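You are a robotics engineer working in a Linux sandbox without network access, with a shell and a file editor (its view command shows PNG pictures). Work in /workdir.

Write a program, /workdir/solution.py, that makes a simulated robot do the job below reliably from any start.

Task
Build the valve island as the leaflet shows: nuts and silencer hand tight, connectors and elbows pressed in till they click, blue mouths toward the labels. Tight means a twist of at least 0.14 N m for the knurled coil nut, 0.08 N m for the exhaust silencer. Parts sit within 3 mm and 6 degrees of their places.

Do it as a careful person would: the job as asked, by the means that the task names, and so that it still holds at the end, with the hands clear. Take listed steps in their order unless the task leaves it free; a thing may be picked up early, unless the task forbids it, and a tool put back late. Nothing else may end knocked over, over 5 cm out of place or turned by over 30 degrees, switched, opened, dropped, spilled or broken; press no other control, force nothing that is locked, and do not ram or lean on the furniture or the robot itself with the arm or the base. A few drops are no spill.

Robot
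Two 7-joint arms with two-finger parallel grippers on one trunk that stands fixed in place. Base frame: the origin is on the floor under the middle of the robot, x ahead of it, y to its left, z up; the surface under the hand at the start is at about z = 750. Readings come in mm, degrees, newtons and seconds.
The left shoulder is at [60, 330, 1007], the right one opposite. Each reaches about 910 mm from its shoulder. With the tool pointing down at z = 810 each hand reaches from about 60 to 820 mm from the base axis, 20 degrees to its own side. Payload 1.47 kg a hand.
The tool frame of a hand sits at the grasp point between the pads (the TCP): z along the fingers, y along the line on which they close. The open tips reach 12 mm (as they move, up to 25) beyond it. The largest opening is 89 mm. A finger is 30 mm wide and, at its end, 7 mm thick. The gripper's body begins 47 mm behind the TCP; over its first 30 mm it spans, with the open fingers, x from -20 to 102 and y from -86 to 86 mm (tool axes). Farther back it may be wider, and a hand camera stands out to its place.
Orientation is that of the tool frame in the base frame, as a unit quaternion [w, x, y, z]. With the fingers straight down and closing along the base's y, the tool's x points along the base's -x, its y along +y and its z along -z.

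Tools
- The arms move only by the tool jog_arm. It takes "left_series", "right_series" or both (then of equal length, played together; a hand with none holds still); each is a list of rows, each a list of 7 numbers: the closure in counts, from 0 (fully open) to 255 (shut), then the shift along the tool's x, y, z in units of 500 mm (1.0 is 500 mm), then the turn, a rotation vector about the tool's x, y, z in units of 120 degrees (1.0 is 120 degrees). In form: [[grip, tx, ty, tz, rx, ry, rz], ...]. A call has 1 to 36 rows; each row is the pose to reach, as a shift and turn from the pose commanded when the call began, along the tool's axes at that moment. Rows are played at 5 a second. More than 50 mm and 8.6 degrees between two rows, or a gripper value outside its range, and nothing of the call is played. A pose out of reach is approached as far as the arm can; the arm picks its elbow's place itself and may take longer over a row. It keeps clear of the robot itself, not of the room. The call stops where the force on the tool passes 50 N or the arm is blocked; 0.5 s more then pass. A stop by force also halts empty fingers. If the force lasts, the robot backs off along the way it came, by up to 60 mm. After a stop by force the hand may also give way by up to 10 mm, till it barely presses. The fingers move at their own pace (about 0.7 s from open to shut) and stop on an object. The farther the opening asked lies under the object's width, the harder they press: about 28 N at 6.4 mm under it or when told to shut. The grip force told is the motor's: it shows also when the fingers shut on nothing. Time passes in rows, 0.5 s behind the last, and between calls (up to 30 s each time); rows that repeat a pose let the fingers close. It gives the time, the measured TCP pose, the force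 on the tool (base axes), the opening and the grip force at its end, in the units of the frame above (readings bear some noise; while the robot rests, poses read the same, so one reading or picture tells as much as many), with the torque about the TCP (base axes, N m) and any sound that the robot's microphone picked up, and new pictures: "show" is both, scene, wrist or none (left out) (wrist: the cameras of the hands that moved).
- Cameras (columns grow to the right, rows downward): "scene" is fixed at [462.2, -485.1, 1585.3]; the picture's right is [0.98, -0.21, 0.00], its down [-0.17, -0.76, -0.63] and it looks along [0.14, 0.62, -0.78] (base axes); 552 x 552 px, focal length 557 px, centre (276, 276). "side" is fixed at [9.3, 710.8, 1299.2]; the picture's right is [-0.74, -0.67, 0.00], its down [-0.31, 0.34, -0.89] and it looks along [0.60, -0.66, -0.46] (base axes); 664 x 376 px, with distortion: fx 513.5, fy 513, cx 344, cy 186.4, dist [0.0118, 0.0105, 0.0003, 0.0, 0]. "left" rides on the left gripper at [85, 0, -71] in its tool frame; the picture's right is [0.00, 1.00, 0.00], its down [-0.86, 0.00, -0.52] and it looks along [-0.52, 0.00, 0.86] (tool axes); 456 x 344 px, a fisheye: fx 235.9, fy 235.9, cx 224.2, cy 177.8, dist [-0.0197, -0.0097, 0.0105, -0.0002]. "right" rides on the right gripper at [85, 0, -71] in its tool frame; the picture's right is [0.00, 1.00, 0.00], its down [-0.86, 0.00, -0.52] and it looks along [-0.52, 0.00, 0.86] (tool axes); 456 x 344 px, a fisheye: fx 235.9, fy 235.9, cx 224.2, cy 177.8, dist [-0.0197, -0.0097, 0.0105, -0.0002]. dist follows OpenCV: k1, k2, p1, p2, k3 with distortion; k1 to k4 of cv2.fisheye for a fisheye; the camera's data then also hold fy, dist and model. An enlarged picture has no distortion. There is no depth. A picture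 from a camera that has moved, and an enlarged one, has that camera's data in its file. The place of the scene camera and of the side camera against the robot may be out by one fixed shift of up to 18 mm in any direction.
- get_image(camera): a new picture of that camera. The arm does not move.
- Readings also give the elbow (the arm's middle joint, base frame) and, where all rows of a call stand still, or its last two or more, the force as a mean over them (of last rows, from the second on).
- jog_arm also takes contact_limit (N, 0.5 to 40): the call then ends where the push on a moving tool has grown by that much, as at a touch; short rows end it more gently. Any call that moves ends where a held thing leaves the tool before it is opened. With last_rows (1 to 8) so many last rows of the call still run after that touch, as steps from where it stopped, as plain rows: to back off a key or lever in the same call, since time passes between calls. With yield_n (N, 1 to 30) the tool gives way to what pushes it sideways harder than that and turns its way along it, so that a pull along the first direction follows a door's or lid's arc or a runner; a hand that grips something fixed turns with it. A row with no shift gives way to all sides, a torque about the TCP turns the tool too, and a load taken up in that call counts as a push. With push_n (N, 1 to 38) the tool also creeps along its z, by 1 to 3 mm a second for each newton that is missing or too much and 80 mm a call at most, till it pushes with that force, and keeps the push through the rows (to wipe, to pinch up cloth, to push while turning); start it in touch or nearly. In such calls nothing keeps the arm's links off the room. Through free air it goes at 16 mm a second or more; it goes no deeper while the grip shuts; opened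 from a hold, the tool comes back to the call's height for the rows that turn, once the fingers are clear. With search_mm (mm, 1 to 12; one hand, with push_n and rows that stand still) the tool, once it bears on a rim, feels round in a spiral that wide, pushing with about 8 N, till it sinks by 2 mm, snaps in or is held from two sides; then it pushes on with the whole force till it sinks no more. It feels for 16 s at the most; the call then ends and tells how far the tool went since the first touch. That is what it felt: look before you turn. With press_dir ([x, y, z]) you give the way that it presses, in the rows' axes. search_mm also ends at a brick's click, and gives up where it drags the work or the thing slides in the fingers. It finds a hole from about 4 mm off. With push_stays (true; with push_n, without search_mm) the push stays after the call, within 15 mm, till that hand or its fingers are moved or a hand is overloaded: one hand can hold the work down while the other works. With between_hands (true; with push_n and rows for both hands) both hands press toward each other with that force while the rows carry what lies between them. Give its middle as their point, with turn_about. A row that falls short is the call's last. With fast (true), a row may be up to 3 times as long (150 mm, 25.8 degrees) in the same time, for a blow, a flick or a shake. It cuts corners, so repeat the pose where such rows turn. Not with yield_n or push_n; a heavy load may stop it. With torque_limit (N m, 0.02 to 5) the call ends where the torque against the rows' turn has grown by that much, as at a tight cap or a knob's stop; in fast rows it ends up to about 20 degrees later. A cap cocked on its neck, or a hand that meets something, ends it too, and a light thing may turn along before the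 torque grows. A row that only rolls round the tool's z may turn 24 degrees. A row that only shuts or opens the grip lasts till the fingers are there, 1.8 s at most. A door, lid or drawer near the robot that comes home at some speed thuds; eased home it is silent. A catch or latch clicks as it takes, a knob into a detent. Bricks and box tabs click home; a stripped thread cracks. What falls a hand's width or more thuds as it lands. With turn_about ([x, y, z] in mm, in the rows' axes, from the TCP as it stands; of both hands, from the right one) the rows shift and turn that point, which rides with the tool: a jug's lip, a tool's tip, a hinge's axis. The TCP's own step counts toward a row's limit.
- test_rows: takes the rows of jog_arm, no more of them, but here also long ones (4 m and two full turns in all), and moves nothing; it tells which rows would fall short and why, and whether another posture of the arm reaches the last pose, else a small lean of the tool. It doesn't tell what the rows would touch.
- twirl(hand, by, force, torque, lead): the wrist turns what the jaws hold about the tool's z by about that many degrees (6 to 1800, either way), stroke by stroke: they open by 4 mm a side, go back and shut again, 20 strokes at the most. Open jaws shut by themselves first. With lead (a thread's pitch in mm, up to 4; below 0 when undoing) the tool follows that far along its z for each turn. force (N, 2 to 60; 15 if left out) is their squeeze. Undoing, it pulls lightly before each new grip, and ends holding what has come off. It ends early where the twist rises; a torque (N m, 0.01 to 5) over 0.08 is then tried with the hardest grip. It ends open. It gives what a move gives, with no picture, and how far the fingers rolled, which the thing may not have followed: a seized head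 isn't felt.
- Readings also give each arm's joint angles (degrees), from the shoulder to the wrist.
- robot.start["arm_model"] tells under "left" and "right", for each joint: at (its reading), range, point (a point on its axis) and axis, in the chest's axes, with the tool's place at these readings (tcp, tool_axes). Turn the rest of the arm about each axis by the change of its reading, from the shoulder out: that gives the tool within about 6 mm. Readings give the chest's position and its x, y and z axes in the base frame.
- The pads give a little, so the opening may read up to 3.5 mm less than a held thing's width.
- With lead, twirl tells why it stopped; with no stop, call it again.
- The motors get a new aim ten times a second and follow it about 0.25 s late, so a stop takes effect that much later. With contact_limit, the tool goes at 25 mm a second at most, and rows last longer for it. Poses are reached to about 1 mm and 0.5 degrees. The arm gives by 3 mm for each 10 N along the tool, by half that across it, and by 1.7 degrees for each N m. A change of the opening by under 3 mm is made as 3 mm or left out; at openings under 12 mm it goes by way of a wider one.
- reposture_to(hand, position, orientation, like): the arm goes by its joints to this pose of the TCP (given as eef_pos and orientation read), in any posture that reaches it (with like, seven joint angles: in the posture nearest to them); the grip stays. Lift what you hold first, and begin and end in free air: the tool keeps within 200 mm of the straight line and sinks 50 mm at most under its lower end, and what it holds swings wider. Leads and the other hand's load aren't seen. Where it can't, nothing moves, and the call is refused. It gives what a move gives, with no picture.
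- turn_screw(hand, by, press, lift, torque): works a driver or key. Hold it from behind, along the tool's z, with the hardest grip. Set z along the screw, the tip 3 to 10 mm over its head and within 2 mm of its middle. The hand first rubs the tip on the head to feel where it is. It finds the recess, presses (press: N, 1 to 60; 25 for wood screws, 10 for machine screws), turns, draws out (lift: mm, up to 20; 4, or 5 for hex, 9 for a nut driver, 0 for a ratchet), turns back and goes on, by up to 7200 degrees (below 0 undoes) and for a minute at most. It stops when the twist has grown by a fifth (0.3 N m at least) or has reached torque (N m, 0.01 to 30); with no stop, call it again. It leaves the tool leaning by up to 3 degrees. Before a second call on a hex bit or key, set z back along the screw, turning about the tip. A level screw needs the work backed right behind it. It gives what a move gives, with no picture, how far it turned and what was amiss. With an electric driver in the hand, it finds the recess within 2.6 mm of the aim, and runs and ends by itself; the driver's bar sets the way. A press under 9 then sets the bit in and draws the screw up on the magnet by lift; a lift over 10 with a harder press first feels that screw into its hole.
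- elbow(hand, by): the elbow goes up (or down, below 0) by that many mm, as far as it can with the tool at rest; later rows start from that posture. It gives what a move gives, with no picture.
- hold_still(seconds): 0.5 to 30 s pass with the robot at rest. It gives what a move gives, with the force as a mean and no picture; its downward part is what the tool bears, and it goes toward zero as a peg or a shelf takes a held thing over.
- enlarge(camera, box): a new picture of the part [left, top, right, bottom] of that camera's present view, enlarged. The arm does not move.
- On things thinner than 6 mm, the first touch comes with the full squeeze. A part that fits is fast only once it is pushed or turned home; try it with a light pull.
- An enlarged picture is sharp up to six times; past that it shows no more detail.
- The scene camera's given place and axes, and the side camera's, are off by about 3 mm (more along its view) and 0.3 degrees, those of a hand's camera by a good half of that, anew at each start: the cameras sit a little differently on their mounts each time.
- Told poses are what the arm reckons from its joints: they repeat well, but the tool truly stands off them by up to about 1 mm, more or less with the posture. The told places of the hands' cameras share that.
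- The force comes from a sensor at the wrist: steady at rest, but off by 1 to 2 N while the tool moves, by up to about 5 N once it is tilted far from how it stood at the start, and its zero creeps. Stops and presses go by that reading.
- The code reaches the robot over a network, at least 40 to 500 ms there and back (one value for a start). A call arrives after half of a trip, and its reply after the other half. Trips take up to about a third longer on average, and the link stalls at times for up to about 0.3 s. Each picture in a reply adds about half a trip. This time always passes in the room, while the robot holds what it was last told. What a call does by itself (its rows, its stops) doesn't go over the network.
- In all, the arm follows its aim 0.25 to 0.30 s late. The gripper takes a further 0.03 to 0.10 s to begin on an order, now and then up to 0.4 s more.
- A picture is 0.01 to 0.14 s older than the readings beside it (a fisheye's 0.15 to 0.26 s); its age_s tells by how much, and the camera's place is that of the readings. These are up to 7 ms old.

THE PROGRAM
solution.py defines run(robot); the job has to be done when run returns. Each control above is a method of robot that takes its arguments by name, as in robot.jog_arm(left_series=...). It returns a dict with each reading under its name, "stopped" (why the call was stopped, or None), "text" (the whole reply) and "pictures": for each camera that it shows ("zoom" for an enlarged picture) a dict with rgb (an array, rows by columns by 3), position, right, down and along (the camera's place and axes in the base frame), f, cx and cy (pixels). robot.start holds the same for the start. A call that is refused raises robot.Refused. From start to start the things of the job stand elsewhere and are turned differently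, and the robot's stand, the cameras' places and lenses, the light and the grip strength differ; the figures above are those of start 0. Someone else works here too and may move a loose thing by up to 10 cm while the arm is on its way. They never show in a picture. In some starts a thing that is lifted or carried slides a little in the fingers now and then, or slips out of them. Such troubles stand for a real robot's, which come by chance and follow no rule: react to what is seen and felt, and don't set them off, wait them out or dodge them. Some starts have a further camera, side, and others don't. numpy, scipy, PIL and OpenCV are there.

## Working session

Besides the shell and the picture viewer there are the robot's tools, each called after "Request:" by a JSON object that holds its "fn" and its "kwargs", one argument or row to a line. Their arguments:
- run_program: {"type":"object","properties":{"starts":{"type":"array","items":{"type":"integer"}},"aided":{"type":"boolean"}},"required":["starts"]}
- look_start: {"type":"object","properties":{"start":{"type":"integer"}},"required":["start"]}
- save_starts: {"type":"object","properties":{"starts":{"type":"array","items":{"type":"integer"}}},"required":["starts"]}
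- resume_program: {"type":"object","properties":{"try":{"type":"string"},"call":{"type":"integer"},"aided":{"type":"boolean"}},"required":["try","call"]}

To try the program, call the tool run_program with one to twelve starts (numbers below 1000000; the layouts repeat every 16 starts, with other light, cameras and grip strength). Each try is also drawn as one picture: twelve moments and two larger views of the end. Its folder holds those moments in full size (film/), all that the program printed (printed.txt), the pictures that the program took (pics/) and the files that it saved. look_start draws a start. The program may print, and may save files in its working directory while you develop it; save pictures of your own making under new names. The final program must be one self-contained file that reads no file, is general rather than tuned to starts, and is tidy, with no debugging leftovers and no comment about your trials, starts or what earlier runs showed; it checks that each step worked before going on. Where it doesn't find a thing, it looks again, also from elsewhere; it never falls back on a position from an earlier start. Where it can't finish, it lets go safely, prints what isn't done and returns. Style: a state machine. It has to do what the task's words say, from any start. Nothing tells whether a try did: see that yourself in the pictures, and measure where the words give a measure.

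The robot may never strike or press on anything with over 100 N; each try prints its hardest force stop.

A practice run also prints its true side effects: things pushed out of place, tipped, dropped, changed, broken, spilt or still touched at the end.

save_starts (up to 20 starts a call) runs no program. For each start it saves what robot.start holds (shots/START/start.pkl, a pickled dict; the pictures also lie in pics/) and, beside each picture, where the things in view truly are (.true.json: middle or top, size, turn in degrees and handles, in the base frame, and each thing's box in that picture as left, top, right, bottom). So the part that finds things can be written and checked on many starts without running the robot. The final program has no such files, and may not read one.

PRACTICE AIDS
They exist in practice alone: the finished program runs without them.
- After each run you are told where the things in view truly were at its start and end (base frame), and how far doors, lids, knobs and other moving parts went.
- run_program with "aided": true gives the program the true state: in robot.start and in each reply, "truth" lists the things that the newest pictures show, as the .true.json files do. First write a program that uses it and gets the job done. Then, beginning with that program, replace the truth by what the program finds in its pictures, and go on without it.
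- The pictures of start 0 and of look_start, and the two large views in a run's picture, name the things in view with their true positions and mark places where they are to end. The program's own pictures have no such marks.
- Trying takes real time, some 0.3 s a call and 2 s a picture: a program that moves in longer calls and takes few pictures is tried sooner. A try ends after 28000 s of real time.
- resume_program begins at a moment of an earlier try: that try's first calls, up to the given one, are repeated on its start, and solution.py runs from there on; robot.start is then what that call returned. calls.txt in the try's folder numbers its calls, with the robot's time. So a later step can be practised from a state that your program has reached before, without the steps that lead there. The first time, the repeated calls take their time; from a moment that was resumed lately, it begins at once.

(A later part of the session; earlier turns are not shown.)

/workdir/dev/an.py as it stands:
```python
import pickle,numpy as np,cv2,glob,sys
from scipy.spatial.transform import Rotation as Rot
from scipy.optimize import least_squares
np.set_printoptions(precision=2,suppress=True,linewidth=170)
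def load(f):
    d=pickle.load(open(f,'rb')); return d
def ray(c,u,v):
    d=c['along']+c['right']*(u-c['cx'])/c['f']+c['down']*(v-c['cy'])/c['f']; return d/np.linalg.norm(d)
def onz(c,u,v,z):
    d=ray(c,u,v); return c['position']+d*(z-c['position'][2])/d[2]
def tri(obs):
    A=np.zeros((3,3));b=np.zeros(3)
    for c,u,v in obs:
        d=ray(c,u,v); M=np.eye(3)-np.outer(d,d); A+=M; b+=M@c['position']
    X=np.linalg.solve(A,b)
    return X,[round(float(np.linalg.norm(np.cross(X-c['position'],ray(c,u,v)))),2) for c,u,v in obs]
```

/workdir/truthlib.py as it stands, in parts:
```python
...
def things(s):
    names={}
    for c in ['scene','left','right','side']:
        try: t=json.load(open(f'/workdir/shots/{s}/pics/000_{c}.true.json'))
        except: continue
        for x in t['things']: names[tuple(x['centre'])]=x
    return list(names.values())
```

```bash
cd /workdir && ls -la . dev runs && cat dev/base0.py && cat dev/k1.py
```

```text
.:
total 44
drwxr-xr-x  8 agent agent 4096 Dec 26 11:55 .
drwxr-xr-x 22 root  root  4096 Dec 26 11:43 ..
drwxr-xr-x  2 agent agent 4096 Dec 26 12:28 dev
-rw-r--r--  1 agent agent  660 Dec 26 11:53 mont.py
drwxr-xr-x  2 agent agent 4096 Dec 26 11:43 pics
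drwxr-xr-x 11 agent agent 4096 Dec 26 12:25 runs
drwxr-xr-x 38 agent agent 4096 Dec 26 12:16 shots
-rw-r--r--  1 agent agent  866 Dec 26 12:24 solution.py
drwxr-xr-x  3 agent agent 4096 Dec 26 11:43 start0
drwxr-xr-x  2 agent agent 4096 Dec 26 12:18 tmp
-rw-r--r--  1 agent agent  278 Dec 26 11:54 truthlib.py

dev:
total 68
drwxr-xr-x 2 agent agent 4096 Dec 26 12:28 .
drwxr-xr-x 8 agent agent 4096 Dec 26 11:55 ..
-rw-r--r-- 1 agent agent  727 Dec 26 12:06 an.py
-rw-r--r-- 1 agent agent 4561 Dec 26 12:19 base0.py
-rw-r--r-- 1 agent agent  986 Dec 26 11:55 e1.py
-rw-r--r-- 1 agent agent  936 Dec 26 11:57 e2.py
-rw-r--r-- 1 agent agent 1185 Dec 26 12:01 e3.py
-rw-r--r-- 1 agent agent 1875 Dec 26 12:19 e4.py
-rw-r--r-- 1 agent agent  839 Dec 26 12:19 k1.py
-rw-r--r-- 1 agent agent 1269 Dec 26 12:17 m1.py
-rw-r--r-- 1 agent agent 2775 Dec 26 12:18 m2.py
-rw-r--r-- 1 agent agent 1685 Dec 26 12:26 m3.py
-rw-r--r-- 1 agent agent 1510 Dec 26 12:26 m4.py
-rw-r--r-- 1 agent agent  691 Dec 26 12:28 m5.py
-rw-r--r-- 1 agent agent 5197 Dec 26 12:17 met.py

runs:
total 44
drwxr-xr-x 11 agent agent 4096 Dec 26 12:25 .
drwxr-xr-x  8 agent agent 4096 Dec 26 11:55 ..
drwxr-xr-x  4 agent agent 4096 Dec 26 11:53 002_start6
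drwxr-xr-x  4 agent agent 4096 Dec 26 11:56 003_start6
drwxr-xr-x  4 agent agent 4096 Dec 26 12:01 004_start6
drwxr-xr-x  4 agent agent 4096 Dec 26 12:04 005_start6
drwxr-xr-x  4 agent agent 4096 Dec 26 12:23 007_start6
drwxr-xr-x  4 agent agent 4096 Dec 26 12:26 008_start1
drwxr-xr-x  4 agent agent 4096 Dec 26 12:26 008_start2
drwxr-xr-x  4 agent agent 4096 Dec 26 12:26 008_start3
drwxr-xr-x  4 agent agent 4096 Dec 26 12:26 008_start4
import numpy as np, cv2, pickle, time
from scipy.spatial.transform import Rotation as Rot
np.set_printoptions(precision=2,suppress=True,linewidth=160)
def qR(q): return Rot.from_quat([q[1],q[2],q[3],q[0]]).as_matrix()
def Rz(a): return Rot.from_euler('z',a,degrees=True).as_matrix()
def Ry(a): return Rot.from_euler('y',a,degrees=True).as_matrix()
def Rx(a): return Rot.from_euler('x',a,degrees=True).as_matrix()
DOWN=np.diag([-1.,1,-1])
def down(yaw): return Rz(yaw)@DOWN
class B:
    def __init__(s,robot):
        s.r=robot; s.last=robot.start; s.g={'left':0,'right':0}; s.n=0; s.log=[]
    def pose(s,h): return np.array(s.last[h+'_eef_pos']),qR(s.last[h+'_orientation'])
    def call(s,name,**k):
        r=getattr(s.r,name)(**k)
        if 'left_eef_pos' in r or 'right_eef_pos' in r: s.last={**s.last,**r}
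        return r
    def rows(s,h,p,R,g,step=45,ang=8):
        p0,R0=s.pose(h); d=R0.T@(np.array(p)-p0); rv=Rot.from_matrix(R0.T@R).as_rotvec(degrees=True)
        n=max(1,int(np.ceil(max(np.linalg.norm(d)/step,np.linalg.norm(rv)/ang))))
        return [[g,*(d*k/n/500),*(rv*k/n/120)] for k in range(1,n+1)]
    def move(s,h,p,R=None,g=None,step=45,hold=1,**k):
        if R is None: R=s.pose(h)[1]
        if g is not None: s.g[h]=g
        rows=s.rows(h,p,R,s.g[h],step); rows+= [rows[-1]]*hold
        r=s.call('jog_arm',**{h+'_series':[[float(x) for x in q] for q in rows[:36]]},**k)
        p1,R1=s.pose(h)
        print('move',h,np.array(p),'err',p1-p,Rot.from_matrix(R1@R.T).as_rotvec(degrees=True),'F',r[h+'_force'],'w',r[h+'_gripper_width'],r[h+'_gripper_force'],'J',r[h+'_joint angles'],'t',r['time'],r['stopped'])
        return r
    def grip(s,h,g,n=1):
        s.g[h]=g
        r=s.call('jog_arm',**{h+'_series':[[g,0,0,0,0,0,0]]*n}); print('grip',g,r[h+'_gripper_width'],r[h+'_gripper_force'],r[h+'_force'],r['time']); return r
    def keep(s,name,p,h=None):
        cv2.imwrite(name+'.png',p['rgb'][...,::-1]); pickle.dump({'pic':p,'state':{k:v for k,v in s.last.items() if k not in('pictures','arm_model')},'hand':h},open(name+'.pkl','wb')); return p
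    def img(s,cam,name):
        return s.keep(name,s.r.get_image(camera=cam)['pictures'][cam],cam)
    def zoom(s,cam,box,name):
        return s.keep(name,s.r.enlarge(camera=cam,box=[int(b) for b in box])['pictures']['zoom'],cam)
    def handcam(s,h):
        p,R=s.pose(h); ref=s.r.start['pictures'][h]
        return dict(position=p+R@[85,0,-71],right=R@[0,1,0],down=R@[-.856,0,-.517],along=R@[-.517,0,.856],f=ref['f'],cx=ref['cx'],cy=ref['cy'],model='fisheye',dist=ref['dist'])
    def zoom_at(s,cam,P,half,name):
        c=s.handcam(cam) if cam in('left','right') else s.r.start['pictures'][cam]
        u,v=proj(c,P); H,W=s.r.start['pictures'][cam]['rgb'].shape[:2]; u=np.clip(u,half,W-half); v=np.clip(v,half,H-half); return s.zoom(cam,[u-half,v-half,u+half,v+half],name)
def proj(c,P):
    d=np.asarray(P,float)-c['position']; x,y,z=d@c['right'],d@c['down'],d@c['along']
    if c.get('model')=='fisheye':
        r=np.hypot(x,y)+1e-9; t=np.arctan2(r,z); k=c['dist']; td=t*(1+k[0]*t**2+k[1]*t**4+k[2]*t**6+k[3]*t**8)
        return np.stack([c['cx']+c['f']*td*x/r,c['cy']+c['f']*td*y/r],-1)
    return np.stack([c['cx']+c['f']*x/z,c['cy']+c.get('fy',c['f'])*y/z],-1)
def look(b,h,P,yaw,dist,half,name,tilt=0,off=0):
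    """camera axis (turned by off deg toward tool z) on P at dist"""
    R=down(yaw)@Ry(tilt)
    a=np.radians(31.14-off); ax=R@[-np.sin(a),0,np.cos(a)]
    p=np.array(P)-ax*dist-R@[85,0,-71]
    p0,R0=b.pose(h)
    if np.linalg.norm(Rot.from_matrix(R0.T@R).as_rotvec(degrees=True))>100:
        b.move(h,(p+p0)/2+[0,0,20],R0@Rot.from_rotvec(Rot.from_matrix(R0.T@R).as_rotvec()/2).as_matrix())
    b.move(h,p,R); b.call('hold_still',seconds=.7)
    return b.zoom_at(h,P,236*half/dist,name)
def Rq(R):
    q=Rot.from_matrix(R).as_quat(); return [float(q[3]),float(q[0]),float(q[1]),float(q[2])]
def short(r,h):
    t=[l for l in r['text'].split('\n') if not l.startswith(('left_','right_','chest','time'))]
    print('   t',r['time'],r[h+'_eef_pos'],r[h+'_orientation'],'F',r[h+'_force'],'M',r[h+'_wrist_torque'],'w',r[h+'_gripper_width'],r[h+'_gripper_force'],'J',r[h+'_joint angles'],'|',r['stopped'],'|',t)
def rep(b,h,p,R,like=None):
    k={} if like is None else {'like':[float(x) for x in like]}
    r=b.call('reposture_to',hand=h,position=[float(x) for x in p],orientation=Rq(R),**k); print('rep',p); short(r,h); return r
def jog(b,h,rows,**k):
    r=b.call('jog_arm',**{h+'_series':[[float(x) for x in q] for q in rows]},**k); short(r,h); return r
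from an import *
import re
st=pickle.load(open('/workdir/shots/6/start.pkl','rb'))
def fk(m,q):
    R=np.eye(3);t=np.zeros(3);J=[]
    for i in range(7):
        a=np.array(m['axis'][i]);a/=np.linalg.norm(a);p=np.array(m['point'][i])
        J.append((R@a,R@p+t))
        Ri=Rot.from_rotvec(a*(q[i]-m['at'][i]),degrees=True).as_matrix()
        t=t+R@(p-Ri@p);R=R@Ri
    P=R@m['tcp']+t
    return P+st['chest position'],R@np.array(m['tool_axes']).T,np.array([np.r_[np.cross(a,P-p),a] for a,p in J]).T
for run,h in(('004','left'),('005','right')):
  m=st['arm_model'][h]
  for f in sorted(glob.glob(f'/workdir/runs/{run}_start6/*.pkl'))[::4]:
    s=load(f)['state']; p,R,J=fk(m,s[h+'_joint angles']); q=s[h+'_orientation']
    print(h,p-s[h+'_eef_pos'],Rot.from_matrix(R@Rot.from_quat([*q[1:],q[0]]).as_matrix().T).as_rotvec(degrees=True))
```

```bash
cd /workdir && cat dev/met.py && cat dev/an.py && cat truthlib.py mont.py
```

```text
"""metrology helpers (development only)"""
import sys; sys.path.insert(0,'/workdir/dev')
from an import *
from scipy.spatial import ConvexHull
from scipy.ndimage import map_coordinates
def boxv(x0,x1,y0,y1,z0,z1,b=0):
    if not b: return np.array([[x,y,z] for x in(x0,x1) for y in(y0,y1) for z in(z0,z1)],float)
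    out=[]
    for k in range(3):
        lo=np.array([x0,y0,z0],float)+b; hi=np.array([x1,y1,z1],float)-b; lo[k]-=b; hi[k]+=b
        out+=[[x,y,z] for x in(lo[0],hi[0]) for y in(lo[1],hi[1]) for z in(lo[2],hi[2])]
    return np.array(out)
def rod(prof,at=(0,0,0),axis=2,n=48,ph=0):
    a=np.arange(n)*2*np.pi/n+ph
    V=np.concatenate([np.c_[r*np.cos(a),r*np.sin(a),np.full(n,h)] for r,h in prof])
    return np.roll(V,axis+1,1)+at
def T(x=0,y=0,z=0,yaw=0,R=None):
    M=np.eye(4); M[:3,3]=x,y,z; M[:3,:3]=Rot.from_euler('z',yaw,degrees=True).as_matrix()@(np.eye(3) if R is None else R); return M
def ap(M,V): return V@M[:3,:3].T+M[:3,3]
def vec2T(v):
    M=np.eye(4); M[:3,3]=v[:3]; M[:3,:3]=Rot.from_rotvec(v[3:],degrees=True).as_matrix(); return M
def camT(c):
    M=np.eye(4); R=np.c_[c['right'],c['down'],c['along']]; u,_,vt=np.linalg.svd(R); M[:3,:3]=u@vt; M[:3,3]=c['position']; return M
def prj(c,M,V):
    q=(V-M[:3,3])@M[:3,:3]; return q[:,:2]/q[:,2:]*c['f']+[c['cx'],c['cy']]
def first(c,M,solids,uv):
    d=np.c_[(uv-[c['cx'],c['cy']])/c['f'],np.ones(len(uv))]@M[:3,:3].T; o=M[:3,3]
    best=np.full(len(uv),np.inf); idx=np.full(len(uv),-1)
    for k,(V,col) in enumerate(solids):
        E=ConvexHull(V,qhull_options='QJ').equations; nd=d@E[:,:3].T; t=-(E[:,:3]@o+E[:,3])/np.where(abs(nd)<1e-12,1e-12,nd)
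        t0=np.where(nd<0,t,-np.inf).max(1); t1=np.where(nd>0,t,np.inf).min(1)
        h=(t0<t1)&(t0<best); best[h]=t0[h]; idx[h]=k
    return idx
def samples(c,M,solids,step=5):
    """(solid, vertex a, vertex b, fraction, normal)"""
    out=[]
    H,W=c['rgb'].shape[:2]
    for k,(V,col) in enumerate(solids):
        uv=prj(c,M,V); h=cv2.convexHull(uv.astype(np.float32),returnPoints=False)[:,0]; h2=np.roll(h,-1)
        L=np.linalg.norm(uv[h2]-uv[h],axis=1); cum=np.r_[0,np.cumsum(L)]; s=np.arange(step/2,cum[-1],step)
        e=np.searchsorted(cum,s)-1; f=(s-cum[e])/L[e]; a,b=h[e],h2[e]
        t=(uv[b]-uv[a])/L[e,None]; n=np.c_[t[:,1],-t[:,0]]
        p=prj(c,M,V[a]*(1-f[:,None])+V[b]*f[:,None]); n*=np.sign(((p-uv[h].mean(0))*n).sum(1))[:,None]
        i=first(c,M,solids,p-n*1.0); o=first(c,M,solids,p+n*1.5); o2=first(c,M,solids,p+n*5)
        cols=np.array([s_[1] for s_ in solids]+['table'])
        ok=(i==k)&(cols[o]!=col)&(cols[o2]==cols[o])&(p>8).all(1)&(p<[W-8,H-8]).all(1)&(cols[o]!='x')&(col!='x')
        out+=[(k,a[j],b[j],f[j],n[j],p[j]) for j in np.flatnonzero(ok)]
    return out
def edge(c,p,n,rng):
    im=c.setdefault('sm',cv2.GaussianBlur(c['rgb'].astype(np.float32),(0,0),.8))
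    s=np.arange(-rng-1,rng+1.01,.5); t=np.c_[-n[:,1],n[:,0]]
    prof=0
    for o in(-1.5,0,1.5):
        q=(p[:,None]+n[:,None]*s[None,:,None]+t[:,None]*o-PIX).astype(np.float32)
        prof=prof+cv2.remap(im,q[...,0],q[...,1],cv2.INTER_LINEAR,borderMode=cv2.BORDER_REPLICATE)/3
    g=np.linalg.norm(prof[:,2:]-prof[:,:-2],axis=2); s=s[1:-1]
    j=np.argmax((g*np.exp(-.5*(s/rng)**2))[:,1:-1],1)+1; r=np.arange(len(j))
    for _ in range(3):
        j=np.clip(j+(g[r,j+1]>g[r,j])-(g[r,j-1]>g[r,j]).astype(int),1,len(s)-2)
    a,b,d=g[r,j-1],g[r,j],g[r,j+1]
    return s[j]+.5*np.clip(.5*(a-d)/np.minimum(a-2*b+d,-1e-6),-1,1),b
PIX=0.5
def fit(views,scene,par,free,rngs=(14,8,5,3,3),prior={},show=None,quiet=False):
    """views: list of pics; scene(par,i)->(camT, solids)"""
    par=dict(par)
    for rng in rngs:
        S=[]
        for i,c in enumerate(views):
            M,sol=scene(par,i); s=samples(c,M,sol)
            p=np.array([q[5] for q in s]); n=np.array([q[4] for q in s]); d,w=edge(c,p,n,rng)
            off=np.r_[0,np.cumsum([len(v[0]) for v in sol])]; k=np.array([q[0] for q in s])
            S.append((off[k]+np.array([q[1] for q in s]),off[k]+np.array([q[2] for q in s]),np.array([q[3] for q in s])[:,None],n,p+n*d[:,None],np.minimum(w/8,1)))
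        def res(x):
            pp={**par,**dict(zip(free,x))}; out=[]
            for i,(c,(a,b,f,n,q,w)) in enumerate(zip(views,S)):
                M,sol=scene(pp,i); V=np.concatenate([v[0] for v in sol])
                out.append(((prj(c,M,V[a]*(1-f)+V[b]*f)-q)*n).sum(1)*w)
            out.append(np.array([(pp[k]-m)/s for k,(m,s) in prior.items()]))
            return np.concatenate(out)
        r=least_squares(res,[par[k] for k in free],loss='cauchy',f_scale=max(.7,rng/5),max_nfev=12,diff_step=None)
        par.update(zip(free,r.x))
    if not quiet: print('median |res| px',np.median(abs(r.fun)).round(2),'n',len(r.fun)); print({k:round(float(par[k]),2) for k in free})
    if show:
        sys.path.insert(0,'/workdir'); from mont import mont
        ims=[]
        for i,c in enumerate(views):
            im=c['rgb'][...,::-1].copy(); M,sol=scene(par,i)
            for q in samples(c,M,sol,3): cv2.circle(im,tuple(((q[5]-PIX)*16).round().astype(int)),8,(255,0,255),-1,cv2.LINE_AA,4)
            ims.append(im)
        mont(ims,show,4 if len(ims)>6 else 3)
    return par
import pickle,numpy as np,cv2,glob,sys
from scipy.spatial.transform import Rotation as Rot
from scipy.optimize import least_squares
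np.set_printoptions(precision=2,suppress=True,linewidth=170)
def load(f):
    d=pickle.load(open(f,'rb')); return d
def ray(c,u,v):
    d=c['along']+c['right']*(u-c['cx'])/c['f']+c['down']*(v-c['cy'])/c['f']; return d/np.linalg.norm(d)
def onz(c,u,v,z):
    d=ray(c,u,v); return c['position']+d*(z-c['position'][2])/d[2]
def tri(obs):
    A=np.zeros((3,3));b=np.zeros(3)
    for c,u,v in obs:
        d=ray(c,u,v); M=np.eye(3)-np.outer(d,d); A+=M; b+=M@c['position']
    X=np.linalg.solve(A,b)
    return X,[round(float(np.linalg.norm(np.cross(X-c['position'],ray(c,u,v)))),2) for c,u,v in obs]
import json
def things(s):
    names={}
    for c in ['scene','left','right','side']:
        try: t=json.load(open(f'/workdir/shots/{s}/pics/000_{c}.true.json'))
        except: continue
        for x in t['things']: names[tuple(x['centre'])]=x
    return list(names.values())
import sys,cv2,numpy as np
def mont(files,out,cols=2,size=None):
    ims=[cv2.imread(f) if isinstance(f,str) else f for f in files]
    if size: ims=[cv2.resize(i,None,fx=size/i.shape[1],fy=size/i.shape[1],interpolation=cv2.INTER_AREA if size<i.shape[1] else cv2.INTER_CUBIC) for i in ims]
    h=max(i.shape[0] for i in ims); w=max(i.shape[1] for i in ims)
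    rows=(len(ims)+cols-1)//cols
    M=np.zeros((rows*h,cols*w,3),np.uint8)
    for k,i in enumerate(ims):
        r,c=divmod(k,cols); M[r*h:r*h+i.shape[0],c*w:c*w+i.shape[1]]=i
    cv2.imwrite(out,M)
if __name__=='__main__':
    mont(sys.argv[4:],sys.argv[1],int(sys.argv[2]),int(sys.argv[3]) or None)
```

Request:
{"fn": "look_start", "kwargs": {
  "start": 6
}}

```text
time: 0.0
left_eef_pos: [381.2, 262.8, 1086.9]
left_orientation: [0.001, 0.002, 1.0, 0.001]
left_force: [0.0, 0.0, 0.0]
left_wrist_torque: [0.0, 0.0, 0.0]
left_gripper_width: 88.9
left_gripper_force: 0.0
left_joint angles: [50.5, -34.0, -27.5, 123.9, -15.1, 87.1, -152.3]
left_elbow: [-0.9, 442.0, 1276.0]
right_eef_pos: [391.0, -26.3, 1082.4]
right_orientation: [0.0, 0.0, 1.0, 0.001]
right_force: [0.0, 0.0, 0.0]
right_wrist_torque: [0.0, 0.0, 0.0]
right_gripper_width: 88.9
right_gripper_force: 0.2
right_joint angles: [38.4, -5.8, 3.9, 104.4, 0.4, 81.3, -137.8]
right_elbow: [75.0, -313.1, 1303.9]
chest position: [-0.0, 0.1, 1007.2]
chest axes: [[1.0, -0.0004, 0.0], [0.0004, 1.0, 0.0], [0.0, 0.0, 1.0]]
pictures: runs/009_start6/pics/000_scene.png, runs/009_start6/pics/000_right.png, runs/009_start6/pics/000_left.png, runs/009_start6/pics/000_side.png
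```

```bash
cd /workdir && python3 mont.py tmp/a.png 2 800 runs/009_start6/pics/000_scene.png runs/009_start6/pics/000_side.png runs/009_start6/pics/000_left.png runs/009_start6/pics/000_right.png; python3 -c "
from truthlib import *
for t in sorted(things(6),key=lambda t:t['name']): print(t)"
```

```text
{'name': 'air elbow', 'centre': [674.0, 147.0, 757.0], 'size': [14.0, 29.0, 40.0], 'yaw': 94.0, 'tilt': 90, 'foot_top_z': [750.0, 764.0], 'box': [247, 190, 270, 201]}
{'name': 'air elbow', 'centre': [495.0, -176.0, 757.0], 'size': [14.0, 29.0, 40.0], 'yaw': -135.0, 'tilt': 90, 'foot_top_z': [750.0, 764.0], 'box': [407, 152, 424, 163]}
{'name': 'air elbow', 'centre': [438.0, -249.0, 757.0], 'size': [14.0, 29.0, 40.0], 'yaw': -2.0, 'tilt': 90, 'foot_top_z': [750.0, 764.0], 'box': [445, 148, 458, 160]}
{'name': 'air elbow', 'centre': [607.0, -147.0, 757.0], 'size': [14.0, 29.0, 40.0], 'yaw': -162.0, 'tilt': 90, 'foot_top_z': [750.0, 764.0], 'box': [362, 144, 375, 156]}
{'name': 'coil connector', 'centre': [732.0, 27.0, 761.0], 'size': [22.0, 27.0, 27.0], 'yaw': -96.0, 'tilt': 90, 'foot_top_z': [750.0, 772.0], 'box': [267, 155, 283, 171]}
{'name': 'coil connector', 'centre': [405.0, 82.0, 761.0], 'size': [22.0, 27.0, 27.0], 'yaw': 114.0, 'tilt': 90, 'foot_top_z': [750.0, 772.0], 'box': [383, 211, 400, 230]}
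{'name': 'coil connector', 'centre': [737.0, -258.0, 761.0], 'size': [22.0, 27.0, 27.0], 'yaw': 137.0, 'tilt': 90, 'foot_top_z': [750.0, 772.0], 'box': [342, 116, 354, 127]}
{'name': 'coil connector', 'centre': [745.0, -82.0, 761.0], 'size': [22.0, 27.0, 27.0], 'yaw': 171.0, 'tilt': 90, 'foot_top_z': [750.0, 772.0], 'box': [295, 137, 309, 151]}
{'name': 'knurled coil nut', 'centre': [396.0, 8.0, 756.0], 'size': [21.0, 21.0, 13.0], 'yaw': 139.0, 'tilt': 0, 'foot_top_z': [750.0, 763.0], 'box': [411, 201, 422, 212]}
{'name': 'knurled coil nut', 'centre': [399.0, 180.0, 756.0], 'size': [21.0, 21.0, 13.0], 'yaw': -107.0, 'tilt': 0, 'foot_top_z': [750.0, 763.0], 'box': [360, 244, 372, 256]}
{'name': 'knurled coil nut', 'centre': [647.0, 355.0, 756.0], 'size': [21.0, 21.0, 13.0], 'yaw': 106.0, 'tilt': 0, 'foot_top_z': [750.0, 763.0], 'box': [176, 243, 189, 256]}
{'name': 'knurled coil nut', 'centre': [546.0, 381.0, 756.0], 'size': [21.0, 21.0, 13.0], 'yaw': -36.0, 'tilt': 0, 'foot_top_z': [750.0, 763.0], 'box': [205, 274, 219, 288]}
{'name': 'valve coil', 'centre': [707.0, 233.0, 765.0], 'size': [22.0, 60.0, 30.0], 'yaw': 31.0, 'tilt': 0, 'foot_top_z': [750.0, 780.0], 'box': [202, 189, 223, 219]}
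{'name': 'valve coil', 'centre': [398.0, 377.0, 765.0], 'size': [22.0, 60.0, 30.0], 'yaw': 133.0, 'tilt': 0, 'foot_top_z': [750.0, 780.0], 'box': [266, 302, 311, 331]}
{'name': 'valve coil', 'centre': [654.0, 416.0, 765.0], 'size': [22.0, 60.0, 30.0], 'yaw': -92.0, 'tilt': 0, 'foot_top_z': [750.0, 780.0], 'box': [131, 252, 166, 281]}
{'name': 'valve coil', 'centre': [497.0, 321.0, 765.0], 'size': [22.0, 60.0, 30.0], 'yaw': -67.0, 'tilt': 0, 'foot_top_z': [750.0, 780.0], 'box': [243, 256, 284, 283]}
```

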